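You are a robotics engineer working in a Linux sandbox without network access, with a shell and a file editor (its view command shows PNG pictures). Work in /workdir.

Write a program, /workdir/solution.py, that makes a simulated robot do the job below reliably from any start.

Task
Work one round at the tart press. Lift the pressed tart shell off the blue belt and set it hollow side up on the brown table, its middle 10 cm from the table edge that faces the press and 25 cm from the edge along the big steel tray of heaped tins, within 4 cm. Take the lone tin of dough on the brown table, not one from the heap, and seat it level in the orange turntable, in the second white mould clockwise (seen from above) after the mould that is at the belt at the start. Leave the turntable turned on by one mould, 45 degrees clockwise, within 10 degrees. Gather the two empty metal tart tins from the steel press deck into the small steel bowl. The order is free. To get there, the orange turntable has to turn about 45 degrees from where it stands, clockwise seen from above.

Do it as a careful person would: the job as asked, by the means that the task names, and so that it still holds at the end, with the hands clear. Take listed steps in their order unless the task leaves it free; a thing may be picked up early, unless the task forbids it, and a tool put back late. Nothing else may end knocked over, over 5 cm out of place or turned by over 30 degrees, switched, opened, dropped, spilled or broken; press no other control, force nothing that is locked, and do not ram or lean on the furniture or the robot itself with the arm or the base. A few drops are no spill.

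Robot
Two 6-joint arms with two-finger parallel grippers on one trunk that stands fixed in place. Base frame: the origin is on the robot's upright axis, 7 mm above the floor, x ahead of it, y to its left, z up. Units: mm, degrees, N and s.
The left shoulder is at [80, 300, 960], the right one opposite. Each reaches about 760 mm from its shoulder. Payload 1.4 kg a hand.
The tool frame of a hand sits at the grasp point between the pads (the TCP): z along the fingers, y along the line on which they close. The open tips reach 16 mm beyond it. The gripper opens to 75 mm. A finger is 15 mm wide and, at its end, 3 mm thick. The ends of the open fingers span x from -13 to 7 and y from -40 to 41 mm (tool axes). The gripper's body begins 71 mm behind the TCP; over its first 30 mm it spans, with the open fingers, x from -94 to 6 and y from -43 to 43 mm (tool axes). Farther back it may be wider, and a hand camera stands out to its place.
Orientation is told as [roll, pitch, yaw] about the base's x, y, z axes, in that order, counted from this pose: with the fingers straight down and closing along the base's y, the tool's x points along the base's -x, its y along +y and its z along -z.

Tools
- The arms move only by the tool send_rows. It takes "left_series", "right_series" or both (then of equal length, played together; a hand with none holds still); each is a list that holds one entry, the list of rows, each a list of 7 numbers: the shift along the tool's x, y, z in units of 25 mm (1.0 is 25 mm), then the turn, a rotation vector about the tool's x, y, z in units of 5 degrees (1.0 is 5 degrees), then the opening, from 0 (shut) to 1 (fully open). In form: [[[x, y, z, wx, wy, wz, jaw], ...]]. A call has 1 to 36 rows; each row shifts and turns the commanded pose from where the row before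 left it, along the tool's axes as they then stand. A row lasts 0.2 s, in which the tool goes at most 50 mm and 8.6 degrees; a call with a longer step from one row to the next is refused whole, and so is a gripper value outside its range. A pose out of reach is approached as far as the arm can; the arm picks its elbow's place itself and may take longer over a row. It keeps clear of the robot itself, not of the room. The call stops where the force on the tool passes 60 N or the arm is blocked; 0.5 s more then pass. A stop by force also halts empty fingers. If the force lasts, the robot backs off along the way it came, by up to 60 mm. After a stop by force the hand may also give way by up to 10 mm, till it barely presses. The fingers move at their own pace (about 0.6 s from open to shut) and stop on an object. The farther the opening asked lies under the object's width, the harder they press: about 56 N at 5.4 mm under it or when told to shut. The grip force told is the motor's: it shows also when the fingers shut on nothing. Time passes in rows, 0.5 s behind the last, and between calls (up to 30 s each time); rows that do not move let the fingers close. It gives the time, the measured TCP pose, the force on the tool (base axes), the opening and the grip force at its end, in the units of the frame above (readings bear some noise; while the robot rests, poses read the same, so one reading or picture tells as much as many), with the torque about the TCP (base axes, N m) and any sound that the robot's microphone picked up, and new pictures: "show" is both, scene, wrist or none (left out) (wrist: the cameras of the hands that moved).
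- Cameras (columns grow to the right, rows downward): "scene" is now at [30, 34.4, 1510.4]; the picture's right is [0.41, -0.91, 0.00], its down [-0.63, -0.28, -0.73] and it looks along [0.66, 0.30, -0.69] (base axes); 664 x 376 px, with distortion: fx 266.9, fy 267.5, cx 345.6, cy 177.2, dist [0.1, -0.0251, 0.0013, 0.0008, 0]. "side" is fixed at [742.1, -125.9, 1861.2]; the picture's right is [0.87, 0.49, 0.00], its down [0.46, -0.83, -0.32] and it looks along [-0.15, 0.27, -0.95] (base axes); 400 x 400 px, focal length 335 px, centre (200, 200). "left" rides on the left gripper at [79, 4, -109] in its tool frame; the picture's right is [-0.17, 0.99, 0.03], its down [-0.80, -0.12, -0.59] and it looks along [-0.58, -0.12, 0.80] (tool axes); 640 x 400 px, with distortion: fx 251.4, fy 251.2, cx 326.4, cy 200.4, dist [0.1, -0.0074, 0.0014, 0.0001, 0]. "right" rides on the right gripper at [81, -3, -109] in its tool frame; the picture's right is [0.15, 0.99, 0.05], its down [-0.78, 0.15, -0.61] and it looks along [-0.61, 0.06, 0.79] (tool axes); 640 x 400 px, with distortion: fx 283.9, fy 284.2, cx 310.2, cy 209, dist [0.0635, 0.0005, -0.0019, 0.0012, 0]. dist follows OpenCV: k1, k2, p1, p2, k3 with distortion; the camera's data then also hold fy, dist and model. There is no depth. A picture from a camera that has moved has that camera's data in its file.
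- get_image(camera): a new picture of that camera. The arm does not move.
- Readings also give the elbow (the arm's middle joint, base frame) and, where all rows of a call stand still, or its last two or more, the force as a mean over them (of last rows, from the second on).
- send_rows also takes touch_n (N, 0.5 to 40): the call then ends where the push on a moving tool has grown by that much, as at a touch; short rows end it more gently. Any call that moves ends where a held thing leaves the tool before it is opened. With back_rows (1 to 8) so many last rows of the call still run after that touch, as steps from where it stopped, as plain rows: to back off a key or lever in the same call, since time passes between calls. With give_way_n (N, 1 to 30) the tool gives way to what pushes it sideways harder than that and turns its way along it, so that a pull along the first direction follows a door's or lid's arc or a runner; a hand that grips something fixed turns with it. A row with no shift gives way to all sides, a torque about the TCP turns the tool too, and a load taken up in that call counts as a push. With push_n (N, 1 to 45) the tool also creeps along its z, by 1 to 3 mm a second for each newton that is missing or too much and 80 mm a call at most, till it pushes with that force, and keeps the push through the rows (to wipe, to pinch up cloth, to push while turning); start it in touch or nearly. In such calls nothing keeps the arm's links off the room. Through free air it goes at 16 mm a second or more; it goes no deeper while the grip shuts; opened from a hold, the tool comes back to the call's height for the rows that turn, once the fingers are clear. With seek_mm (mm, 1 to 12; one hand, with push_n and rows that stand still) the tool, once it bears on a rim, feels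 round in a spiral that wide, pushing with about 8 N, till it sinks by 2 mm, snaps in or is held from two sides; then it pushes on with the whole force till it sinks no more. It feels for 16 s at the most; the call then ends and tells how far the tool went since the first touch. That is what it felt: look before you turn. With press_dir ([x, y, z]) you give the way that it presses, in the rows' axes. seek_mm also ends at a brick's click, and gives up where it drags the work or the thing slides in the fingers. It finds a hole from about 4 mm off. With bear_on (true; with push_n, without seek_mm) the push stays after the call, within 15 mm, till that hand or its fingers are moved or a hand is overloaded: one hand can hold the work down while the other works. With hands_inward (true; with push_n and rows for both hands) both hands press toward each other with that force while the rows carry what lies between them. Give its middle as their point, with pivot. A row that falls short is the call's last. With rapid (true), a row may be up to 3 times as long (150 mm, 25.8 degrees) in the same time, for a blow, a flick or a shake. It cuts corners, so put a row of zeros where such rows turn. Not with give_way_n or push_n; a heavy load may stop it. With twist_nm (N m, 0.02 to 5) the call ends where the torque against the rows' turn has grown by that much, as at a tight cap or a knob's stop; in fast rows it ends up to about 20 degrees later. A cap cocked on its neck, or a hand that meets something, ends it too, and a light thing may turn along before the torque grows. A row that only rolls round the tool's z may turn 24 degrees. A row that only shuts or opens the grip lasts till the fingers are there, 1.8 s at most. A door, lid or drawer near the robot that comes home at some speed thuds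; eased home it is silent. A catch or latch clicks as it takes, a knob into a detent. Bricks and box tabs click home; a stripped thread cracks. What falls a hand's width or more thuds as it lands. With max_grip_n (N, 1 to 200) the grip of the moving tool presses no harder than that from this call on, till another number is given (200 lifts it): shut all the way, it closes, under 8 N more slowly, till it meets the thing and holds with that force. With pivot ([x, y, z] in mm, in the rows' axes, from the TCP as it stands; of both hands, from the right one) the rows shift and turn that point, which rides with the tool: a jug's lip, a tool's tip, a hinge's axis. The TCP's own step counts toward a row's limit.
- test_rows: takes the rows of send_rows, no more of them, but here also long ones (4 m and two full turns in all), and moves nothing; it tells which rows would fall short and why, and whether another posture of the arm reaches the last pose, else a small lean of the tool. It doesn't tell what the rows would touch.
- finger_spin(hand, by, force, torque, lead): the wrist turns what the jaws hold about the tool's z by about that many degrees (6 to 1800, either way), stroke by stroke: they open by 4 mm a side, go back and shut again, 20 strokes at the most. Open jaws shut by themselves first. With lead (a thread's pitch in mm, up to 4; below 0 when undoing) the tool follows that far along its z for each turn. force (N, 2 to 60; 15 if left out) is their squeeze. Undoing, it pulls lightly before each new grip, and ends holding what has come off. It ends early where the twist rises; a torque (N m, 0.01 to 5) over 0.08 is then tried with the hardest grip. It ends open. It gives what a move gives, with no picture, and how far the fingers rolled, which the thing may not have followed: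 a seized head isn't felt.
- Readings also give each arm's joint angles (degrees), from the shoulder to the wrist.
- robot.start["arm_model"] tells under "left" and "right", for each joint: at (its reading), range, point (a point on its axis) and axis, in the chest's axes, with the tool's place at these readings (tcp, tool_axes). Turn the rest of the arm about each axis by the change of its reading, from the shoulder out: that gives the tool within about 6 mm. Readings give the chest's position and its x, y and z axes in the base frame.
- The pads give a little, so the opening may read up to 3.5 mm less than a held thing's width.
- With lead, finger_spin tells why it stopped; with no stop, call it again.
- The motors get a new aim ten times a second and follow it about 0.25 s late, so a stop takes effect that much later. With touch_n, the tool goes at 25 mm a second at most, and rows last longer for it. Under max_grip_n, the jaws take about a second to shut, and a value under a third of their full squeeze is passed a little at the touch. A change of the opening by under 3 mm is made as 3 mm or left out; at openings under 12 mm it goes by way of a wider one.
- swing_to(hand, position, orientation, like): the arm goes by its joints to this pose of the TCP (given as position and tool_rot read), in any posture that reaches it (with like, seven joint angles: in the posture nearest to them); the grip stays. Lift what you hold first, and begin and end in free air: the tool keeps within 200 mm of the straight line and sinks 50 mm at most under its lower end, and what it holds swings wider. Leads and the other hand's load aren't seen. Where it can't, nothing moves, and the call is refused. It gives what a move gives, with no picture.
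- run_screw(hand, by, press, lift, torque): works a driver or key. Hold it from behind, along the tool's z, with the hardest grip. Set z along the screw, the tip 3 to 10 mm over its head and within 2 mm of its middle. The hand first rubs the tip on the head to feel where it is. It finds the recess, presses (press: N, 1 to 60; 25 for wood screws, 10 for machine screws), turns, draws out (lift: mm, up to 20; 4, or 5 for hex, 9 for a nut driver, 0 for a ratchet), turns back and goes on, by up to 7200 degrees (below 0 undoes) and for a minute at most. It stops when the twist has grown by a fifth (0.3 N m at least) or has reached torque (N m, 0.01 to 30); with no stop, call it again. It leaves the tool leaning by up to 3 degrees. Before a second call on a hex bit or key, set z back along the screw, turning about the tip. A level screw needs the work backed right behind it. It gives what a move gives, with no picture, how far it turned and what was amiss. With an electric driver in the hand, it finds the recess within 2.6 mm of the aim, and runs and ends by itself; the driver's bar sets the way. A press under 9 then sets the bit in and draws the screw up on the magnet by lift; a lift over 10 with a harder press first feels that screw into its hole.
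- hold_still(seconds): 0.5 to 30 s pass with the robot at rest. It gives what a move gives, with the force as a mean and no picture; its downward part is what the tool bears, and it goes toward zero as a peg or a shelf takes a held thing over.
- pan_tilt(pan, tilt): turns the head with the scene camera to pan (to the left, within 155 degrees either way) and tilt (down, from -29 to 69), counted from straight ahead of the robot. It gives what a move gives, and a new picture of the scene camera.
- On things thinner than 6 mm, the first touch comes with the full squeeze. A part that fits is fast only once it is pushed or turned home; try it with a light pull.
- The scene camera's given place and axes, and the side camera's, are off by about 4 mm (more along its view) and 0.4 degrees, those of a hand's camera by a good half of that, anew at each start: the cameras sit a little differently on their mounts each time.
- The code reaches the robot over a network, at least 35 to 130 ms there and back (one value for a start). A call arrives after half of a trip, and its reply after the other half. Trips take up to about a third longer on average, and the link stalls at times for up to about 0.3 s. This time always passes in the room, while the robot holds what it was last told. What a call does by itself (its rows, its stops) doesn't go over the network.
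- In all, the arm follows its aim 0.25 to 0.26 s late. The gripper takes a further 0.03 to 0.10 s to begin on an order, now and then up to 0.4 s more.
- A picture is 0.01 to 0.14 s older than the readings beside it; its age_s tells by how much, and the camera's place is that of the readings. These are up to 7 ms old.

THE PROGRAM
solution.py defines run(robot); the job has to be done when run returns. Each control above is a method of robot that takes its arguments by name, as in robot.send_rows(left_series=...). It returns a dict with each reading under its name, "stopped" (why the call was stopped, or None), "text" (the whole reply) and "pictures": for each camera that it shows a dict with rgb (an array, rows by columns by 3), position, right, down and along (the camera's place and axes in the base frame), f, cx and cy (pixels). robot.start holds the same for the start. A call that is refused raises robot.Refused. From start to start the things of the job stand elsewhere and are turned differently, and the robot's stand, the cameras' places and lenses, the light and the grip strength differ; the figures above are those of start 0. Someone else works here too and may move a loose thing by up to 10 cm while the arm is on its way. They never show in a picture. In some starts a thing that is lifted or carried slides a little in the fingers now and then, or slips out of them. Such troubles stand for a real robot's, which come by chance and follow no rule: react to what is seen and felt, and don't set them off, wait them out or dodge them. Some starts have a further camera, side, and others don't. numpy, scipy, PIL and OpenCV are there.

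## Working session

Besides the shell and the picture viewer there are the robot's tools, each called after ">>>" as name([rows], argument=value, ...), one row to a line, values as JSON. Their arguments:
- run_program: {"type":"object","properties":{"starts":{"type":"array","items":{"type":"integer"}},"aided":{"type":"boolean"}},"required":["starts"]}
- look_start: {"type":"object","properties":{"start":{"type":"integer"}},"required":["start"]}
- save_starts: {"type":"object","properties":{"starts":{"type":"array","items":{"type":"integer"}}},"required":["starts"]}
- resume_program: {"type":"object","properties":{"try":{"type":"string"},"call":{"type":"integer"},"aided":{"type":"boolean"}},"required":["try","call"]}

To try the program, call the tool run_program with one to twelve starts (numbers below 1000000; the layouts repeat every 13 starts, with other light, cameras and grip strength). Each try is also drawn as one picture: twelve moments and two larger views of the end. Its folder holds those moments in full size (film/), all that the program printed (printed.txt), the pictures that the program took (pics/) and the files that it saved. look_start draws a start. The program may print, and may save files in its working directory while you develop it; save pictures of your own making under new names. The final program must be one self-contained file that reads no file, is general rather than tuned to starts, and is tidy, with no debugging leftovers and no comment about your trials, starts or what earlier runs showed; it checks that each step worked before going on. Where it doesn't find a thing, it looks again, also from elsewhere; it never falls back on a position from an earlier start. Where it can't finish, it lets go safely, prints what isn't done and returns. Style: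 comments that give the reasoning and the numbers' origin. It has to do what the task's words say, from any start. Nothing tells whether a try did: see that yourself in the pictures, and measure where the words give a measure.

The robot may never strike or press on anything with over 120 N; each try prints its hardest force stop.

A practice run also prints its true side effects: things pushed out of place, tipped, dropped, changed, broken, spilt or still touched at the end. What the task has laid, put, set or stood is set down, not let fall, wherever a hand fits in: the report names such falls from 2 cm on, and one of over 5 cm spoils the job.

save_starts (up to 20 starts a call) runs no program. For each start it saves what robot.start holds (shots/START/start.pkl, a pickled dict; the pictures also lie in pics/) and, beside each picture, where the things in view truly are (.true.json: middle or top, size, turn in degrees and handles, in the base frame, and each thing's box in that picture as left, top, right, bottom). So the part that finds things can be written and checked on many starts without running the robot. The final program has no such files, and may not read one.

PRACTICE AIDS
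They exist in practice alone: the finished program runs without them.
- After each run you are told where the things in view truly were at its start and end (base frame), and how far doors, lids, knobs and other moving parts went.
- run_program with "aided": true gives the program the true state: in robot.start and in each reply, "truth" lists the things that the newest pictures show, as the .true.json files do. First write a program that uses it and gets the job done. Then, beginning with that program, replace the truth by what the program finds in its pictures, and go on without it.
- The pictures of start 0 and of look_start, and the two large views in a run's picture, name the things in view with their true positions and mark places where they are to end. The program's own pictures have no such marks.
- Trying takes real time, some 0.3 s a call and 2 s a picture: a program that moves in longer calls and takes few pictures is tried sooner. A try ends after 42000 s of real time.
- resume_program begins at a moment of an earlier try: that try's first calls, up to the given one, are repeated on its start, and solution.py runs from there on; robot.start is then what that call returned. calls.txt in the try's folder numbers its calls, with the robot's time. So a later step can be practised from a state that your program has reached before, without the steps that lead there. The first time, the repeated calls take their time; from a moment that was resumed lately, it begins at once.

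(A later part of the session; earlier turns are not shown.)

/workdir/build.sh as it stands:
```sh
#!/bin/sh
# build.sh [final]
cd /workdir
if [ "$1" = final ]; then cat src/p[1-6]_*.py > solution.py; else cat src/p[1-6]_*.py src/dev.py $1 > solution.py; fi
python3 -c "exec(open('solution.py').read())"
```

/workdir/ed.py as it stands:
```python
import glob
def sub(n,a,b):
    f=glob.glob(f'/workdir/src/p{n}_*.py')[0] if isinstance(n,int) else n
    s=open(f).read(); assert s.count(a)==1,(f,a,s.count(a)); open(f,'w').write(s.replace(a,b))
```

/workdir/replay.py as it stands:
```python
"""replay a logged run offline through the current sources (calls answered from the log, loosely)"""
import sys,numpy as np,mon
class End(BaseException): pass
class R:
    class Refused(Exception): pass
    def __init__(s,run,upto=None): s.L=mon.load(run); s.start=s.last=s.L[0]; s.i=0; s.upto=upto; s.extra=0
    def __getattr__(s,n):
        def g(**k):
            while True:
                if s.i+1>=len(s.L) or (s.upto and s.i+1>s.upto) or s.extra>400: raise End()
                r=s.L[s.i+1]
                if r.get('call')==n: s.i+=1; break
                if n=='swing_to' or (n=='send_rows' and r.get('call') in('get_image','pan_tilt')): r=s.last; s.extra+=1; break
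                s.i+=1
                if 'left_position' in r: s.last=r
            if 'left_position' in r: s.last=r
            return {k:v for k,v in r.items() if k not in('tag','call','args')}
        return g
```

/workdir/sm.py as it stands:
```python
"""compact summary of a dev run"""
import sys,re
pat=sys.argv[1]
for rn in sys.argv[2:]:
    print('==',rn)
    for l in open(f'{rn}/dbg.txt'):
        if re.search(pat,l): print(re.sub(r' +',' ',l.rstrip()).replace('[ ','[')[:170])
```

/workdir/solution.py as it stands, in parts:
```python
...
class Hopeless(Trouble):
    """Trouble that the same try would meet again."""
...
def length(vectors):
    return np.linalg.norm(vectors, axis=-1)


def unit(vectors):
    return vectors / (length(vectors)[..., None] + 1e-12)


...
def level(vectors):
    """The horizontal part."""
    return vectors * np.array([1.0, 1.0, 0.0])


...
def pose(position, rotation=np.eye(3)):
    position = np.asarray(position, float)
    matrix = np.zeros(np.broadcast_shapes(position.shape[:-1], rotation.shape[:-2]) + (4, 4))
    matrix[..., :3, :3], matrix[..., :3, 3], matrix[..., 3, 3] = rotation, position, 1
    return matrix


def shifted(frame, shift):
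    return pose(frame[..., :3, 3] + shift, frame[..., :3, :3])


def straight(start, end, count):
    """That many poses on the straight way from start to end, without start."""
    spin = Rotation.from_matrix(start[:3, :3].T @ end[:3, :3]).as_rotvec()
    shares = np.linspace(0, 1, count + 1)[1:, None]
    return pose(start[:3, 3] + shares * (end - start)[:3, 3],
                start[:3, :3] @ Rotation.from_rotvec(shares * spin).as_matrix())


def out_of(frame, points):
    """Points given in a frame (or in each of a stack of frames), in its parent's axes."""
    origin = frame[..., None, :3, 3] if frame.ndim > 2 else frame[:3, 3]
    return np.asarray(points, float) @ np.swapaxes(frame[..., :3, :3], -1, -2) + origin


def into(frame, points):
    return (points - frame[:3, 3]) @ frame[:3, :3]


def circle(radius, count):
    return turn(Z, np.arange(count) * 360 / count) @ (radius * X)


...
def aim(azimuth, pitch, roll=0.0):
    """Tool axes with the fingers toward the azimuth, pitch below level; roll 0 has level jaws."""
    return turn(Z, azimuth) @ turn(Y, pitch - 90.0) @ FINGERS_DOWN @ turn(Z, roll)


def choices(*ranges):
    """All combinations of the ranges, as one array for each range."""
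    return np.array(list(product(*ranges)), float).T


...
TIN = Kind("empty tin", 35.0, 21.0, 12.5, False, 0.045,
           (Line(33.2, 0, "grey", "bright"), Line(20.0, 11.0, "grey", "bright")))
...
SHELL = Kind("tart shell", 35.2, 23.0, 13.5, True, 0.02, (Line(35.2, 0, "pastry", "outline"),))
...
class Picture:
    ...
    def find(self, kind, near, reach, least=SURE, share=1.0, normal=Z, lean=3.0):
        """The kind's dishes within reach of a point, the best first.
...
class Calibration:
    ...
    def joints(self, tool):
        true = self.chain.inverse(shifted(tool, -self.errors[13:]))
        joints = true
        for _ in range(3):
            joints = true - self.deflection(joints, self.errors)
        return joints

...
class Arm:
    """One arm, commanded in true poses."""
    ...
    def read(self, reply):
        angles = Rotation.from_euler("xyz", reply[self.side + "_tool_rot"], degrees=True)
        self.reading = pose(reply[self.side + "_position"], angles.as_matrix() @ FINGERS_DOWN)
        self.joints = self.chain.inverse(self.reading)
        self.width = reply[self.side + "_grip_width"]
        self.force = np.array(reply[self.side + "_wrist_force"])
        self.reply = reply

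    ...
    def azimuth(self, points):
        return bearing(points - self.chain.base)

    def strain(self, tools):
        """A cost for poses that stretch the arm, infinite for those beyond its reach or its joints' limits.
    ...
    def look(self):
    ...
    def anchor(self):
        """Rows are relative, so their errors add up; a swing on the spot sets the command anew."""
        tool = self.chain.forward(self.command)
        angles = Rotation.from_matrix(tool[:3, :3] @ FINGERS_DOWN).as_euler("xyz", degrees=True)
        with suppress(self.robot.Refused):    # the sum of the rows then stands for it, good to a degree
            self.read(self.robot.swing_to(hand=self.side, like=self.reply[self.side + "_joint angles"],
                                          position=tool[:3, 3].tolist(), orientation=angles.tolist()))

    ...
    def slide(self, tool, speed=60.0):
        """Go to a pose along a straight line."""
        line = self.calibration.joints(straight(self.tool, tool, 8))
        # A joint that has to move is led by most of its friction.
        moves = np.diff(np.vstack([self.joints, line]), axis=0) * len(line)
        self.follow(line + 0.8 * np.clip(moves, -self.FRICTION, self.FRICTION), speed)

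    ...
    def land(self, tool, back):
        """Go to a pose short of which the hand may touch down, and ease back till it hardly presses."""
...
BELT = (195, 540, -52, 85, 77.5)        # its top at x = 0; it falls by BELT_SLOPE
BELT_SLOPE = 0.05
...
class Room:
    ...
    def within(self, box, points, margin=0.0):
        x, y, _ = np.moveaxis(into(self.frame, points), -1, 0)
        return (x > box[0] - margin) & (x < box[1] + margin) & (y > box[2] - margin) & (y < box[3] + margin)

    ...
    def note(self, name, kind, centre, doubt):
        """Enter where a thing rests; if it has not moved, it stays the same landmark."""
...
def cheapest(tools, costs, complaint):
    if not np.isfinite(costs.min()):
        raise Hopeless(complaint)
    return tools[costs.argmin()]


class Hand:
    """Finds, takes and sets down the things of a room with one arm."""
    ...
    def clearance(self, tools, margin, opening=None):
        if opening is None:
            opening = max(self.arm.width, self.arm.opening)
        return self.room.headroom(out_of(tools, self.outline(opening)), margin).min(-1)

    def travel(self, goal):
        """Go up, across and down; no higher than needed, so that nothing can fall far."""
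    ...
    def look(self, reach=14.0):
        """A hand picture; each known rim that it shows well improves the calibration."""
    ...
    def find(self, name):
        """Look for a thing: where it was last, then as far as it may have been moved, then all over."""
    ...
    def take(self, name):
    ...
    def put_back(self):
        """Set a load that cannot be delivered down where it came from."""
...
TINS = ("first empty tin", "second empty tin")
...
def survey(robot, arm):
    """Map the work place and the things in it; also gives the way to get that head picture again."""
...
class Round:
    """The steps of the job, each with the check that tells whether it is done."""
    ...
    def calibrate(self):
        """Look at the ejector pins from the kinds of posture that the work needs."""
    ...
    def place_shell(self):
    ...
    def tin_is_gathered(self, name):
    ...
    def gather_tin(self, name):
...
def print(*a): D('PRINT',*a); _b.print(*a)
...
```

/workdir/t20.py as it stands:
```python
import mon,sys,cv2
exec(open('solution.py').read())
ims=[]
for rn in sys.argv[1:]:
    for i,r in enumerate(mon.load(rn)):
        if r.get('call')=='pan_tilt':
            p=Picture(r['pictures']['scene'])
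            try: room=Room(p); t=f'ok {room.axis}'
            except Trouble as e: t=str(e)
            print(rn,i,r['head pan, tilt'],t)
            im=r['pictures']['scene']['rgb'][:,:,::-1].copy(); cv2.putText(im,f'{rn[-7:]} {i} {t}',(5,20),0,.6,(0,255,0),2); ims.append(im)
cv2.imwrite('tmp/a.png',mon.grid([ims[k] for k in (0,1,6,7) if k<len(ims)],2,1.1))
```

```bash
cd /workdir && python3 - <<'EOF'
from ed import sub
sub(5,'''        arm, start = self.arm, self.arm.tool
        for rise in range(0, 200, 10):''','''        arm, start = self.arm, self.arm.tool
        # Halfway, the hand is turned as its joints have it, so that it rolls the way they allow.
        halfway = arm.calibration.tool((arm.joints + arm.calibration.joints(goal)) / 2)[:3, :3]
        for rise in range(0, 200, 10):''')
sub(5,'''            way = np.r_[straight(start, up, 4), straight(up, over, 24), straight(over, goal, 4)]
''','''            corners = [start, up, pose((up + over)[:3, 3] / 2, halfway), over, goal]
            way = np.concatenate([*map(straight, corners, corners[1:], (4, 12, 12, 4))])
''')
sub(5,'''    def lift_off(self, tool):''','''    def rake(self, name, goal):
        """Turn the held tin over, lower its far edge into a dish, and draw that to a goal."""
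        arm, spot = self.arm, self.room.things[name]
        edge = max(out_of(self.hold, circle(TIN.radius, 36)), key=lambda point: point[2])
        # The round edge still hooks the dish 18 mm before its middle; the floor is 10 mm under the rim.
        swing, pitch, before = choices(range(-18, 19, 6), range(0, 21, 4), (0, 6, 12, 18))
        axes = aim(arm.azimuth(spot.centre) + swing, pitch, -np.copysign(90, arm.joints[5]))
        tools = pose(spot.centre - 10 * Z - before[:, None] * unit(level(axes[..., 2])) - axes @ edge, axes)
        tool = cheapest(tools, arm.strain(tools) + before / 2, f"the {name} is out of reach")
        shift = goal - spot.centre
        self.travel(shifted(tool, 35 * Z + shift / 5))
        arm.anchor()
        self.look()
        self.room.note(name, spot.kind, goal, doubt=np.inf)
        arm.land(tool, Z)
        arm.slide(shifted(tool, shift), 25.0)
        arm.slide(shifted(tool, shift + 35 * Z))

    def lift_off(self, tool):''')
sub(6,'''        hand = self.hand
        if not hand.load:
            hand.take("tart shell")
''','''        hand = self.hand
        if hand.load in TINS:    # it has served as a rake
            return self.gather_tin(hand.load)
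        if not hand.load:
            try:
                hand.take("tart shell")
            except Hopeless:
                return self.rake_shell()
''')
sub(6,'''    # The empty tins
''','''    def rake_shell(self):
        """Draw a shell that lies beyond the fingers back along the belt; a held tin reaches 50 mm farther."""
        room, hand = self.room, self.hand
        shell = room.things["tart shell"].centre
        tin = next((name for name in TINS if not self.tin_is_gathered(name)), None)
        if not tin or not room.within(BELT, shell):
            raise Hopeless("the hand cannot get at the tart shell")
        hand.take(tin)
        # On the line y = 0 the shell lies wholly on the belt, close to its near edge.
        x, _, z = into(room.frame, shell)
        hand.rake("tart shell", out_of(room.frame, [x - 100, 0, z + 100 * BELT_SLOPE]))

    # The empty tins
''')
sub(6,'range(7, -1, -1)','range(9, -1, -1)')
EOF
cat > e8.py <<'EOF'
_cal=Round.calibrate
def _w(s):
    _cal(s); h=s.hand; h.find('tart shell'); h.find(TINS[0]); h.take(TINS[0])
    c=s.room.things['tart shell'].centre; out=level(c-s.arm.chain.base)
    g=c+(818-length(out)+14)*unit(out)
    arm=s.arm; edge=max(out_of(h.hold,circle(35,36)),key=lambda p:p[2]); ax=aim(arm.azimuth(c)+6,0,-90)
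    t=pose(c-10*Z-ax@edge,ax)
    with suppress(Trouble):
        h.travel(shifted(t,35*Z)); h.look(); arm.land(t,Z); arm.slide(shifted(t,g-c-3*Z),25.0); arm.slide(shifted(t,.8*(g-c)+35*Z))
    s.room.note('tart shell',SHELL,g,np.inf)
    h.put_back()
Round.calibrate=_w
EOF
./build.sh e8.py && cat > t29.py <<'EOF'
"""ideal fake robot: exercise rake code paths offline"""
import replay
exec(open('solution.py').read())
rr=replay.R('runs/016_start30'); arm=Arm(rr,'left'); room,lo=survey(rr,arm); R=Round(arm,room,lo); h=R.hand
def send(s,rows,**k):
    s.joints=s.command.copy(); s.width=max(s.opening,3.5); s.force=np.zeros(3)
    if len(rows)>6: _b.print('  rows',len(rows),s.joints,'clear',round(h.clearance(s.tool,0)),np.abs(rows).max(0).round(1))
Arm.send=send; Arm.anchor=lambda s:0; Hand.look=lambda s,*a:None; Hand.confirm=lambda s,n,p:s.room.things[n].centre; Hand.find=lambda s,n:s.room.things[n]
_cal=lambda s:0
R.calibrate(); room.things[TINS[0]].doubt=6.
room.note('tart shell',SHELL,out_of(room.frame,[520,7,0]),6.); _b.print(length(level(room.things['tart shell'].centre-arm.chain.base)))
R.place_shell(); R.place_shell()
EOF
python3 t29.py
```

```text
  rows 18 [ -9.6   2.4 120.8  18.1   5.3  83.2] clear 55 [0.4 0.9 1.2 0.4 0.4 1.4]
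  rows 7 [ -9.   15.3 122.4   3.7   4.8  83.8] clear -15 [0.  0.  0.2 0.  0.  0. ]
  rows 8 [ -9.   15.3 122.4   3.7   4.8  83.8] clear -13 [0. 0. 0. 0. 0. 0.]
  rows 8 [ -9.2  15.1 122.5   3.7   5.1  83.4] clear -10 [0. 0. 0. 0. 0. 0.]
  rows 29 [ -0.7  50.6  80.2 -42.3   3.7 -90. ] clear 25 [0.2 0.7 0.9 0.3 0.4 1.5]
  rows 9 [ -0.7  56.5  79.5 -47.5   3.7 -90. ] clear -14 [0.  0.2 0.  0.  0.  0. ]
  rows 26 [ -1.3  87.9  13.5 -12.2   4.5 -90. ] clear -18 [0.  0.1 0.2 0.  0.  0. ]
  rows 7 [ -0.9  70.5  38.3 -21.    3.8 -90. ] clear 40 [0.1 0.4 0.2 0.1 0.  0. ]
  rows 27 [-10.4  -3.5 129.3   5.5   7.   83.7] clear 75 [0.3 0.9 0.8 0.3 0.3 1.5]
  rows 16 [ -9.7  15.9 131.6 -16.2   6.2  84.3] clear 0 [0.  0.2 0.2 0.  0.  0. ]
830.3364703996896
  rows 7 [ -9.   15.5 122.1   3.8   4.8  83.8] clear -15 [0.  0.  0.2 0.  0.  0. ]
  rows 8 [ -9.3  14.4 122.5   4.3   5.3  83.4] clear -9 [0. 0. 0. 0. 0. 0.]
  rows 8 [ -9.3  14.9 122.4   4.    5.2  83.4] clear -9 [0. 0. 0. 0. 0. 0.]
  rows 29 [ -7.   70.9  39.8 -22.2  11.6 -90. ] clear 26 [0.3 0.7 0.9 0.4 0.4 1.5]
  rows 10 [ -8.1  82.9  24.5 -18.3  12.8 -90. ] clear -10 [0.1 0.2 0.1 0.1 0.  0. ]
  rows 23 [ -2.2  59.3  71.6 -43.    6.7 -90. ] clear 2 [0.1 0.1 0.1 0.  0.  0. ]
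  rows 30 [-33.5  53.5  35.1  55.4  -8.5 101.8] clear 43 [0.4 0.5 0.6 0.6 0.6 1.5]
  rows 10 [-33.9  57.6  37.   49.9  -8.2 101.4] clear 6 [0.  0.1 0.2 0.  0.  0. ]
  rows 7 [-33.4  52.4  39.6  52.3  -8.4 101.9] clear 21 [0.  0.1 0.2 0.  0.  0. ]
```

>>> run_program(starts=[30,33,34], aided=true)

```text
start 30: the program ran to its end; ended at 294 s after 176 calls; force stops 0; side effects: none; picture: runs/017_start30/film.png
truly, at the start (base frame, mm): tart shell middle [770.0, 255.0, 873.0], turned -135.0 degrees; brown table top [740.0, -41.0, 808.0], turned -132.0 degrees; tin of dough middle [679.0, 87.0, 815.0], turned 178.0 degrees; front mould top [403.0, 422.0, 865.0], turned -132.0 degrees; orange turntable middle [488.0, 527.0, 849.0], turned to -0.0 degrees (shut 0.0, open 360.0); browned tart tin middle [497.0, 286.0, 815.0], turned -132.0 degrees; small steel bowl middle [620.0, -74.0, 838.0], turned 45.0 degrees; browned tart tin middle [597.0, 302.0, 815.0], turned -57.0 degrees; tin of dough middle [319.0, -282.0, 825.0], turned 123.0 degrees; tin of dough middle [294.0, -266.0, 832.0], turned -69.0 degrees; tin of dough middle [371.0, -307.0, 841.0], turned 53.0 degrees; tin of dough middle [315.0, -338.0, 806.0], turned 6.0 degrees; tin of dough middle [366.0, -273.0, 821.0], turned -170.0 degrees; tin of dough middle [325.0, -213.0, 850.0], turned 177.0 degrees; tin of dough middle [255.0, -283.0, 806.0], turned 11.0 degrees; tin of dough middle [320.0, -336.0, 792.0], turned 72.0 degrees
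truly, at the end (base frame, mm): tart shell middle [709.0, 69.0, 815.0], turned -146.0 degrees; brown table top [740.0, -41.0, 808.0], turned -132.0 degrees; tin of dough middle [352.0, 512.0, 873.0], turned 170.0 degrees; front mould top [353.0, 513.0, 865.0], turned -177.0 degrees; orange turntable middle [488.0, 527.0, 849.0], turned to 45.2 degrees (shut 0.0, open 360.0); browned tart tin middle [619.0, -73.0, 819.0], turned 170.0 degrees; small steel bowl middle [619.0, -73.0, 838.0], turned 45.0 degrees; browned tart tin middle [618.0, -72.0, 823.0], turned -119.0 degrees; tin of dough middle [319.0, -282.0, 825.0], turned 123.0 degrees; tin of dough middle [294.0, -266.0, 832.0], turned -69.0 degrees; tin of dough middle [371.0, -307.0, 841.0], turned 53.0 degrees; tin of dough middle [315.0, -338.0, 806.0], turned 6.0 degrees; tin of dough middle [366.0, -273.0, 821.0], turned -170.0 degrees; tin of dough middle [325.0, -213.0, 850.0], turned 177.0 degrees; tin of dough middle [255.0, -283.0, 806.0], turned 11.0 degrees; tin of dough middle [320.0, -336.0, 792.0], turned 72.0 degrees
truly, parts that move: orange turntable turns from 0 (shut) to 360 (open) degrees: -0 at the start, -0 to 45.2 on the way, 45.2 at the end; third ejector pin slides from 0 (shut) to 14 (open) mm: -0 at the start, -0 to -0 on the way, -0 at the end; second ejector pin slides from 0 (shut) to 14 (open) mm: -0 at the start, -0 to -0 on the way, -0 at the end
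The round is done.

start 33: the program ran to its end; ended at 690 s after 381 calls; force stops 0; side effects: tin on the floor; picture: runs/017_start33/film.png
truly, at the start (base frame, mm): tart shell middle [806.0, 235.0, 857.0], turned -135.0 degrees; brown table top [763.0, -74.0, 792.0], turned -135.0 degrees; tin of dough middle [692.0, 67.0, 799.0], turned -58.0 degrees; front mould top [450.0, 405.0, 849.0], turned -135.0 degrees; orange turntable middle [540.0, 506.0, 833.0], turned to -0.0 degrees (shut 0.0, open 360.0); browned tart tin middle [537.0, 265.0, 799.0], turned -135.0 degrees; small steel bowl middle [681.0, -99.0, 822.0], turned -53.0 degrees; browned tart tin middle [637.0, 276.0, 799.0], turned -60.0 degrees; tin of dough middle [437.0, -298.0, 840.0], turned -104.0 degrees; tin of dough middle [381.0, -321.0, 825.0], turned 50.0 degrees; tin of dough middle [408.0, -269.0, 820.0], turned -54.0 degrees; tin of dough middle [378.0, -287.0, 804.0], turned -173.0 degrees; tin of dough middle [417.0, -360.0, 824.0], turned 90.0 degrees; tin of dough middle [452.0, -304.0, 815.0], turned 7.0 degrees; tin of dough middle [426.0, -349.0, 804.0], turned -142.0 degrees; tin of dough middle [330.0, -294.0, 809.0], turned 120.0 degrees
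truly, at the end (base frame, mm): tart shell middle [404.0, 505.0, 856.0], turned -155.0 degrees; brown table top [763.0, -74.0, 792.0], turned -135.0 degrees; tin of dough middle [378.0, 369.0, -1.0], turned 110.0 degrees; front mould top [405.0, 503.0, 849.0], turned 178.0 degrees; orange turntable middle [540.0, 506.0, 833.0], turned to 46.9 degrees (shut 0.0, open 360.0); browned tart tin middle [679.0, -98.0, 803.0], turned 169.0 degrees; small steel bowl middle [679.0, -98.0, 822.0], turned -53.0 degrees; browned tart tin middle [679.0, -99.0, 808.0], turned -133.0 degrees; tin of dough middle [437.0, -298.0, 840.0], turned -104.0 degrees; tin of dough middle [381.0, -321.0, 825.0], turned 50.0 degrees; tin of dough middle [408.0, -269.0, 820.0], turned -54.0 degrees; tin of dough middle [378.0, -287.0, 804.0], turned -173.0 degrees; tin of dough middle [417.0, -360.0, 824.0], turned 90.0 degrees; tin of dough middle [452.0, -304.0, 815.0], turned 7.0 degrees; tin of dough middle [426.0, -349.0, 804.0], turned -142.0 degrees; tin of dough middle [330.0, -294.0, 809.0], turned 120.0 degrees
truly, parts that move: orange turntable turns from 0 (shut) to 360 (open) degrees: -0 at the start, -0 to 46.9 on the way, 46.9 at the end; third ejector pin slides from 0 (shut) to 14 (open) mm: -0 at the start, -0 to -0 on the way, -0 at the end; second ejector pin slides from 0 (shut) to 14 (open) mm: -0 at the start, -0 to -0 on the way, -0 at the end; fourth ejector pin slides from 0 (shut) to 14 (open) mm: -0 at the start, -0 to -0 on the way, -0 at the end
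Trouble: the tin of dough does not show where it was.
Trouble: the left arm stopped: stopped in row 7 (left hand): the held thing left the tool; the commanded pose is now the measured one.
Trouble: the tin of dough does not show where it was.
Trouble: the tin of dough does not show where it was.
Trouble: the turntable is not turned on without the tin in its mould.
Trouble: the tart shell is nowhere to be seen.
Trouble: the tin of dough does not show where it was.
Trouble: the tin of dough does not show where it was.
Trouble: the turntable is not turned on without the tin in its mould.
Trouble: the tart shell is nowhere to be seen.
Not done: turn the turntable on by one mould; set the tart shell on the table.

start 34: the program ran to its end; ended at 134 s after 46 calls; force stops 0; side effects: none; picture: runs/017_start34/film.png
truly, at the start (base frame, mm): tart shell middle [816.0, 228.0, 875.0], turned -146.0 degrees; brown table top [753.0, -81.0, 810.0], turned -139.0 degrees; tin of dough middle [679.0, 54.0, 817.0], turned -83.0 degrees; front mould top [475.0, 420.0, 867.0], turned -139.0 degrees; orange turntable middle [572.0, 514.0, 850.0], turned to -0.0 degrees (shut 0.0, open 360.0); browned tart tin middle [552.0, 273.0, 816.0], turned -139.0 degrees; small steel bowl middle [659.0, -163.0, 840.0], turned 148.0 degrees; browned tart tin middle [653.0, 277.0, 816.0], turned -64.0 degrees; tin of dough middle [354.0, -299.0, 843.0], turned 46.0 degrees; tin of dough middle [305.0, -268.0, 827.0], turned 116.0 degrees; tin of dough middle [282.0, -249.0, 833.0], turned -76.0 degrees; tin of dough middle [294.0, -324.0, 808.0], turned -1.0 degrees; tin of dough middle [353.0, -266.0, 822.0], turned -177.0 degrees; tin of dough middle [300.0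, -322.0, 793.0], turned 65.0 degrees; tin of dough middle [387.0, -341.0, 842.0], turned 86.0 degrees; tin of dough middle [340.0, -381.0, 837.0], turned 134.0 degrees
truly, at the end (base frame, mm): tart shell middle [816.0, 228.0, 875.0], turned -146.0 degrees; brown table top [753.0, -81.0, 810.0], turned -139.0 degrees; tin of dough middle [679.0, 54.0, 817.0], turned -83.0 degrees; front mould top [475.0, 420.0, 867.0], turned -139.0 degrees; orange turntable middle [572.0, 514.0, 850.0], turned to -0.0 degrees (shut 0.0, open 360.0); browned tart tin middle [552.0, 273.0, 816.0], turned -139.0 degrees; small steel bowl middle [659.0, -163.0, 840.0], turned 148.0 degrees; browned tart tin middle [653.0, 277.0, 816.0], turned -64.0 degrees; tin of dough middle [354.0, -299.0, 843.0], turned 46.0 degrees; tin of dough middle [305.0, -268.0, 827.0], turned 116.0 degrees; tin of dough middle [282.0, -249.0, 833.0], turned -76.0 degrees; tin of dough middle [294.0, -324.0, 808.0], turned -1.0 degrees; tin of dough middle [353.0, -266.0, 822.0], turned -177.0 degrees; tin of dough middle [387.0, -341.0, 842.0], turned 86.0 degrees; tin of dough middle [340.0, -381.0, 837.0], turned 134.0 degrees; tin of dough middle [385.0, -249.0, 837.0], turned -59.0 degrees
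truly, parts that move: orange turntable turns from 0 (shut) to 360 (open) degrees: -0 at the start, -0 to -0 on the way, -0 at the end
Not done: the whole round, since press, belt and table are not to be seen.
```

```bash
cd /workdir; python3 sm.py 'PRINT|spot tin of|grip t|hold|jaws \(0' runs/017_start33 | cut -c1-140 | head -24; python3 sm.py 'spot tart|grip tart' runs/017_start30 | cut -c1-120; python3 t20.py runs/017_start34 | cut -c1-150
```

```text
== runs/017_start33
[30] jaws (0, 15) 2.90 19.70
[32] hold [-1. 21.1 31.4] [-0. 74.3 -66.9] w 2.90 true-est [0.2 -13.3 -9. ] tilt 10
[34] hold [-1. 21.1 31.4] [-0. 74.3 -66.9] w 2.90 true-est [5.7 -12.3 5.5] tilt 138
[47] spot tin of dough 15 [417.2 -200.9 13.2] s 0.94 lean 1 el 58 true-est [-1.1 -12.5 -8.4] tilt 0
[47] grip tin of dough at [409.4 -204.6 16.2] pitch 33 swing 0 roll -1 elbow 45
[50] spot tin of dough 15 [414.5 -198. 12.8] s 0.92 lean 1 el 16 true-est [-1.2 -16.5 -7.9] tilt 0
[54] spot tin of dough 15 NONE true-est [-1.2 -16.5 -8.1] tilt 0
[54] PRINT Trouble: the tin of dough does not show where it was.
[59] spot tin of dough 15 [416.4 -200.8 13.4] s 0.94 lean 1 el 59 true-est [-0.6 -13.2 -8.5] tilt 0
[59] grip tin of dough at [408.6 -204.5 16.2] pitch 33 swing 0 roll -1 elbow 46
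[62] spot tin of dough 15 [414.6 -198. 12.9] s 0.92 lean 1 el 17 true-est [-1.2 -16.4 -8.1] tilt 0
[65] spot tin of dough 15 NONE true-est [-1.2 -16.4 -8.1] tilt 0
[67] jaws (0, 10) 67.20 8.30
[69] hold [-2. 0. 9.] [-83.9 0. -54.5] w 67.20 true-est [2.8 -17.9 -9.5] tilt 1
[70] PRINT Trouble: the left arm stopped: stopped in row 7 (left hand): the held thing left the tool; the commanded pose is now the measured
[76] spot tin of dough 15 NONE true-est [-213.6 -443.6 12.9] tilt 36
[76] spot tin of dough 130 NONE true-est [-213.6 -443.6 12.9] tilt 36
[80] spot tin of dough 400 [383.4 7.1 72.4] s 0.84 lean 14 el 38 true-est [-407.2 -520.3 -46.5] tilt 36
[82] spot tin of dough 150 [377.6 -0.8 73.1] s 0.93 lean 2 el 40 true-est [-397.5 -518.7 -47.3] tilt 36
[82] grip tin of dough at [358.5 -16. 74.6] pitch 25 swing -0 roll 87 elbow 31
[85] spot tin of dough 15 [374.6 3.2 73.5] s 0.89 lean 4 el 40 true-est [-398.2 -523.6 -47.6] tilt 36
[88] spot tin of dough 15 [375.3 3.4 70.9] s 0.86 lean 2 el 29 true-est [-398.9 -523.3 -45. ] tilt 36
[93] spot tin of dough 15 [377.1 -0.8 73.5] s 0.90 lean 2 el 34 true-est [-397.2 -519.1 -47.6] tilt 36
== runs/017_start30
[18] spot tart shell 15 [390.5 -13.4 72. ] s 0.95 lean 2 el 50 true-est [-3.2 -8.6 -9.1] tilt 3
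[89] spot tart shell 15 NONE true-est [-35.9 -17.6 -7. ] tilt 3
[89] spot tart shell 130 [459.6 33.3 67. ] s 0.76 lean 2 el 34 true-est [-0.8 -12.4 -7.2] tilt 3
[89] grip tart shell at [424.9 17.2 71.2] pitch 27 swing -13 roll 97 elbow 14
[92] spot tart shell 15 [461.7 34.8 66.9] s 0.87 lean 2 el 33 true-est [-3.3 -12.1 -7. ] tilt 3
[94] spot tart shell 15 [461.2 35.2 65.7] s 0.82 lean 2 el 22 true-est [-3.3 -12.7 -5.9] tilt 3
[117] spot tart shell 15 [468.5 -191.4 14.2] s 0.96 lean 1 el 58 true-est [-3.8 -9.8 -9.3] tilt 0
[175] spot tart shell 15 [468.5 -192.9 13.9] s 0.97 lean 1 el 59 true-est [-2.7 -8.8 -9. ] tilt 0
runs/017_start34 3 [11.7, 48.0] the turntable is not in view
runs/017_start34 8 [11.7, 48.0] the turntable is not in view
runs/017_start34 12 [26.7, 48.0] the turntable is not in view
runs/017_start34 17 [26.7, 48.0] the turntable is not in view
runs/017_start34 21 [-3.2, 48.0] the turntable is not in view
runs/017_start34 26 [-3.2, 48.0] the turntable is not in view
runs/017_start34 30 [56.6, 48.0] the turntable is not in view
runs/017_start34 35 [56.6, 48.0] the turntable is not in view
runs/017_start34 39 [-33.2, 48.0] the turntable is not in view
runs/017_start34 44 [-33.2, 48.0] the turntable is not in view
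```

```bash
cd /workdir && cat build.sh && wc -l src/*.py && cat src/p1_base.py src/p2_vision.py
```

```text
#!/bin/sh
# build.sh [final]
cd /workdir
if [ "$1" = final ]; then cat src/p[1-6]_*.py > solution.py; else cat src/p[1-6]_*.py src/dev.py $1 > solution.py; fi
python3 -c "exec(open('solution.py').read())"
   56 src/dev.py
  119 src/p1_base.py
  237 src/p2_vision.py
  315 src/p3_arm.py
  183 src/p4_room.py
  346 src/p5_hand.py
  271 src/p6_round.py
 1527 total
"""One round at the tart press.

The head camera maps the work place, and the left arm does the work. Its readings
are degrees off, so it learns its own errors from the round things that its hand
camera sees, and looks again from close by before every grip and every release.
Each step is repeated until a picture shows it done.

Units are mm, degrees and N. A pose is a 4 x 4 matrix in the base frame.
"""
from contextlib import suppress
from dataclasses import dataclass
from functools import partial
from itertools import product

import cv2
import numpy as np
from scipy.ndimage import gaussian_filter, map_coordinates
from scipy.optimize import least_squares
from scipy.spatial.transform import Rotation

X, Y, Z = np.eye(3)


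class Trouble(Exception):
    """A step did not work out; the text tells what was seen or felt."""


class Hopeless(Trouble):
    """Trouble that the same try would meet again."""


# ---------------------------------------------------------------- geometry

def length(vectors):
    return np.linalg.norm(vectors, axis=-1)


def unit(vectors):
    return vectors / (length(vectors)[..., None] + 1e-12)


def dot(a, b):
    return np.sum(a * b, axis=-1)


def level(vectors):
    """The horizontal part."""
    return vectors * np.array([1.0, 1.0, 0.0])


def bearing(vectors):
    return np.degrees(np.arctan2(vectors[..., 1], vectors[..., 0]))


def angle_between(a, b):
    return np.degrees(np.arccos(np.clip(dot(unit(a), unit(b)), -1, 1)))


def wrap(degrees, period=360.0):
    return (degrees + period / 2) % period - period / 2


def turn(axis, degrees):
    """The rotation about a unit axis; an array of angles gives a stack of them."""
    angle = np.radians(degrees)[..., None, None]
    cross = np.cross(np.eye(3), axis)
    return np.eye(3) + np.sin(angle) * cross + (1 - np.cos(angle)) * (cross @ cross)


def facing(normal):
    """The least rotation that takes z to the normal."""
    return turn(unit(np.cross(Z, normal) + 1e-9 * X), angle_between(Z, normal))


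def pose(position, rotation=np.eye(3)):
    position = np.asarray(position, float)
    matrix = np.zeros(np.broadcast_shapes(position.shape[:-1], rotation.shape[:-2]) + (4, 4))
    matrix[..., :3, :3], matrix[..., :3, 3], matrix[..., 3, 3] = rotation, position, 1
    return matrix


def shifted(frame, shift):
    return pose(frame[..., :3, 3] + shift, frame[..., :3, :3])


def straight(start, end, count):
    """That many poses on the straight way from start to end, without start."""
    spin = Rotation.from_matrix(start[:3, :3].T @ end[:3, :3]).as_rotvec()
    shares = np.linspace(0, 1, count + 1)[1:, None]
    return pose(start[:3, 3] + shares * (end - start)[:3, 3],
                start[:3, :3] @ Rotation.from_rotvec(shares * spin).as_matrix())


def out_of(frame, points):
    """Points given in a frame (or in each of a stack of frames), in its parent's axes."""
    origin = frame[..., None, :3, 3] if frame.ndim > 2 else frame[:3, 3]
    return np.asarray(points, float) @ np.swapaxes(frame[..., :3, :3], -1, -2) + origin


def into(frame, points):
    return (points - frame[:3, 3]) @ frame[:3, :3]


def circle(radius, count):
    return turn(Z, np.arange(count) * 360 / count) @ (radius * X)


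FINGERS_DOWN = np.diag([-1.0, 1.0, -1.0])


def aim(azimuth, pitch, roll=0.0):
    """Tool axes with the fingers toward the azimuth, pitch below level; roll 0 has level jaws."""
    return turn(Z, azimuth) @ turn(Y, pitch - 90.0) @ FINGERS_DOWN @ turn(Z, roll)


def choices(*ranges):
    """All combinations of the ranges, as one array for each range."""
    return np.array(list(product(*ranges)), float).T


# ---------------------------------------------------------------- pictures

@dataclass(frozen=True)
class Line:
    """A circle that shows on a round thing, at some depth under its rim."""
    radius: float
    depth: float
    channel: str
    mark: str    # "bright", "dark" or "outline"


@dataclass(frozen=True)
class Kind:
    """A kind of round thing: a dish that narrows from its rim to its foot."""
    name: str
    radius: float
    foot: float
    height: float
    pastry: bool
    vagueness: float    # the share by which its size in a picture varies with the light
    lines: tuple

    @property
    def outline(self):
        return np.r_[circle(self.radius, 20), circle(self.foot, 12) - self.height * Z]


# The sizes are the equipment's, as measured in calibrated hand pictures.
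PIN = Kind("ejector pin", 14.0, 14.0, 0.0, False, 0.012, (Line(13.95, 0, "grey", "dark"),))
MOULD = Kind("mould", 49.0, 49.0, 31.0, False, 0.04, (Line(44.0, 0, "blue", "bright"),))
TIN = Kind("empty tin", 35.0, 21.0, 12.5, False, 0.045,
           (Line(33.2, 0, "grey", "bright"), Line(20.0, 11.0, "grey", "bright")))
DOUGH = Kind("tin of dough", 35.3, 21.0, 13.0, True, 0.02, (Line(33.6, 0, "blue", "bright"),))
BOWL = Kind("bowl", 50.5, 35.5, 60.5, False, 0.012, (Line(49.3, 0, "blue", "bright"),))
SHELL = Kind("tart shell", 35.2, 23.0, 13.5, True, 0.02, (Line(35.2, 0, "pastry", "outline"),))


@dataclass
class Sighting:
    """The middle of a rim, the way its hollow faces, and how well it showed (0 to 1)."""
    centre: np.ndarray
    normal: np.ndarray
    score: float

    @property
    def frame(self):
        return pose(self.centre, facing(self.normal))


# A score is about the share of a rim that shows as a clean edge. Clutter can feign half
# a circle, so that much is enough only where the rim is expected anyway.
SURE, LIKELY = 0.64, 0.5


class Picture:
    """A picture with its camera's pose and lens."""

    def __init__(self, data, place=None):
        self.place = given_place(data) if place is None else place
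        self.focal = np.array([data["f"], data.get("fy", data["f"])])
        self.middle = np.array([data["cx"], data["cy"]])
        self.distortion = data.get("dist", np.zeros(5))
        # Logarithms make edges and hues independent of the exposure; the 12
        # grey levels added keep the grain in dark parts from counting.
        smooth = gaussian_filter(np.asarray(data["rgb"], np.float32), (0.6, 0.6, 0))
        red, green, blue = np.moveaxis(np.log(smooth + 12), -1, 0)
        self.channels = {"grey": (red + green + blue) / 3, "blue": blue,
                         "redness": red - green, "yellowness": green - blue,
                         "pastry": np.maximum(smooth[..., 1] - smooth[..., 2], 0) / 60}
        self.hidden = np.zeros(red.shape, np.uint8)

    @property
    def eye(self):
        return self.place[:3, 3]

    def pixels(self, points):
        x, y, depth = np.moveaxis(into(self.place, points), -1, 0)
        x, y = x / np.maximum(depth, 1e-3), y / np.maximum(depth, 1e-3)
        k1, k2, p1, p2, k3 = self.distortion
        r2 = np.minimum(x * x + y * y, 3)    # the polynomial folds back outside the picture
        gain = 1 + r2 * (k1 + r2 * (k2 + r2 * k3)) + 2 * np.clip(p1 * y + p2 * x, -0.1, 0.1)
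        return np.stack([x * gain + p2 * r2, y * gain + p1 * r2], -1) * self.focal + self.middle

    def at_height(self, point, height):
        """Where the line of sight through a point has that height."""
        return self.eye + (point - self.eye) * (height - self.eye[2]) / (point - self.eye)[2]

    def values(self, channel, pixels):
        return map_coordinates(self.channels[channel], [pixels[..., 1], pixels[..., 0]],
                               order=1, mode="nearest")

    def colour(self, channel, points):
        return self.values(channel, self.pixels(points))

    def shows(self, points):
        pixels = self.pixels(points)
        inner = np.clip(pixels, 3, np.array(self.hidden.shape[::-1]) - 4)
        column, row = np.moveaxis(np.round(inner).astype(int), -1, 0)
        return (pixels == inner).all(-1) & (self.hidden[row, column] == 0)

    def hide(self, corners):
        """Leave out what lies behind a convex body."""
        outline = np.clip(self.pixels(corners), -5000, 5000).astype(np.int32)
        cv2.fillConvexPoly(self.hidden, cv2.convexHull(outline), 1)

    def snap(self, pixels, normals, reach, channel, mark):
        """Slide each pixel along its normal to the strongest mark; gives places and strengths."""
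        tries = pixels[:, None] + normals[:, None] * np.arange(-reach, reach + 0.1, 0.25)[:, None]

        def contrast(way):
            def at(offset):
                return self.values(channel, tries + offset * way[:, None])

            if mark == "outline":
                return at(-0.7) - at(0.7)
            return (2 * at(0) - at(-1.5) - at(1.5)) * (1 if mark == "bright" else -1)

        # Specks and lines that cross have as much contrast lengthwise, and drop out.
        strength = contrast(normals) - np.abs(contrast(across(normals)))
        return tries[np.arange(len(pixels)), strength.argmax(1)], strength.max(1)

    def rings(self, kind, near, reach, normal, share):
        """The likeliest places for the kind's rim within reach of a point, in the plane through it.

        The picture is laid onto the plane of each line, where that is a circle.
        The score is 1 when edges run along it all round, 0 on plain or random ground.
        """
        frame, step = pose(near, facing(normal)), kind.radius / 28    # about a pixel of a close picture
        grid = plane_grid(reach + 1.2 * kind.radius, step)
        spokes = plane_grid(33, 1) @ [1, 1j, 0]
        scores, in_view, whole = 0, 0, 0
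        for line in kind.lines:
            points = out_of(frame, grid - line.depth * Z)
            flat = self.colour(line.channel, points)
            seen = cv2.erode(self.shows(points).astype(np.uint8), np.ones((3, 3)))
            slope = gaussian_filter(flat, 1, order=(0, 1)) + 1j * gaussian_filter(flat, 1, order=(1, 0))
            # Squaring drops the edges' sign; slopes under 1.5 % a step are mostly grain.
            edges = seen * slope ** 2 / (np.abs(slope) ** 2 + 0.015 ** 2)
            band = np.exp(-((np.abs(spokes) - line.radius / step) / 1.5) ** 2 / 2)
            band *= self.unmasked(kind, line, frame, line.radius * unit(plane_grid(33, 1)) - line.depth * Z)
            kernel = band * np.exp(2j * np.angle(spokes))
            scores += cv2.filter2D(edges.real, -1, kernel.real) + cv2.filter2D(edges.imag, -1, kernel.imag)
            in_view, whole = in_view + cv2.filter2D(seen.astype(float), -1, band), whole + band.sum()
        scores *= (length(grid) <= reach) / np.maximum(in_view, share * whole)
        found = []
        for _ in range(3 + int(reach / 20)):
            best = grid.reshape(-1, 3)[scores.argmax()]
            found.append(Sighting(out_of(frame, best), normal, scores.max()))
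            scores *= length(grid - best) > kind.radius / 4
        return found

    def unmasked(self, kind, line, frame, points):
        """Which of a line's points, given in the dish's frame, show through its opening."""
        eye = into(frame, self.eye)
        crossing = eye + (points - eye) * eye[2] / (eye[2] + line.depth)
        return (line.depth == 0) | (length(crossing) < kind.radius - 4)

    def refine(self, kind, rough, lean, share):
        """Fit a dish's place and lean to its lines, in ever narrower bands; gives the share that is found."""
        circles = np.array([circle(line.radius, 72) - line.depth * Z for line in kind.lines])

        def frame(fit):
            return pose(fit[:3], facing(rough.normal) @ turn(X, fit[3]) @ turn(Y, fit[4]))

        def trace(line, points, reach):
            pixels = self.pixels(out_of(frame(fit), points))
            normals = across(unit(np.roll(pixels, -1, 0) - np.roll(pixels, 1, 0)))
            normals *= np.sign(np.sum(normals * (pixels - pixels.mean(0))))
            marks, strength = self.snap(pixels, normals, reach, line.channel, line.mark)
            in_view = self.shows(out_of(frame(fit), points)) & self.unmasked(kind, line, frame(fit), points)
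            return marks, normals, in_view, in_view & (strength > 0.03)

        def misses(trial):
            pixels = dot(self.pixels(out_of(frame(trial), circles[found])) - marks[found], normals[found])
            return np.r_[pixels / 0.7, 3 * trial[3:] / lean]    # a mark is good to 0.7 pixels

        fit = np.r_[rough.centre, 0, 0]
        for reach in (5, 3, 2, 1):
            marks, normals, in_view, found = map(np.array, zip(*[
                trace(line, points, reach) for line, points in zip(kind.lines, circles)]))
            if found.sum() < 12 or reach == 1:
                break
            fit = least_squares(misses, fit, loss="cauchy", ftol=1e-3).x
        return Sighting(fit[:3], frame(fit)[:3, 2], found.sum() / max(in_view.sum(), 54 * share))

    def find(self, kind, near, reach, least=SURE, share=1.0, normal=Z, lean=3.0):
        """The kind's dishes within reach of a point, the best first.

        A dish loses score where less than that share of it is in view.
        """
        found = []
        for rough in self.rings(kind, near, reach, normal, share):
            if rough.score < least - 0.2:
                break
            fine = self.refine(kind, rough, lean, share)
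            fine.score = (rough.score + fine.score) / 2
            # A rim's size tells its distance to some percent; much more off is another circle.
            fits = abs(length(fine.centre - self.eye) / length(rough.centre - self.eye) - 1) < 0.15
            if fine.score > least and fits and self.holds_pastry(kind, fine) == kind.pastry:
                found.append(fine)
        return distinct(found, kind.radius)

    def weigh(self, kind, sighting, expected, doubt):
        """Move a sighting along its line of sight to the weighted mean of seen and expected distance."""
        seen, ray = length(sighting.centre - self.eye), unit(sighting.centre - self.eye)
        share = 1 / (1 + (doubt / (kind.vagueness * seen)) ** 2)
        sighting.centre = sighting.centre + share * dot(expected - sighting.centre, ray) * ray

    def holds_pastry(self, kind, sighting):
        """Pastry is over twice as green as blue, metal and plastic are even; the limit lies halfway."""
        disc = np.concatenate([circle(share * kind.radius, 16) for share in (0.2, 0.4, 0.6)])
        return np.median(self.colour("yellowness", out_of(sighting.frame, disc))) > 0.35


def distinct(sightings, apart):
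    """The sightings by falling score, less those that repeat a better one."""
    ranked = sorted(sightings, key=lambda sighting: -sighting.score)
    return [one for rank, one in enumerate(ranked)
            if all(length(one.centre - better.centre) > apart for better in ranked[:rank])]


def across(directions):
    """Picture directions turned by a quarter."""
    return directions[..., ::-1] * [1, -1]


def given_place(data):
    axes = np.array([data["right"], data["down"], data["along"]]).T
    return pose(data["position"], Rotation.from_matrix(axes).as_matrix())


def plane_grid(half, step):
    """A square of points in the plane z = 0, rows along y."""
    ticks = step * np.arange(-int(half / step), int(half / step) + 1)
    x, y = np.meshgrid(ticks, ticks)
    return np.stack([x, y, 0 * x], -1).astype(float)
```

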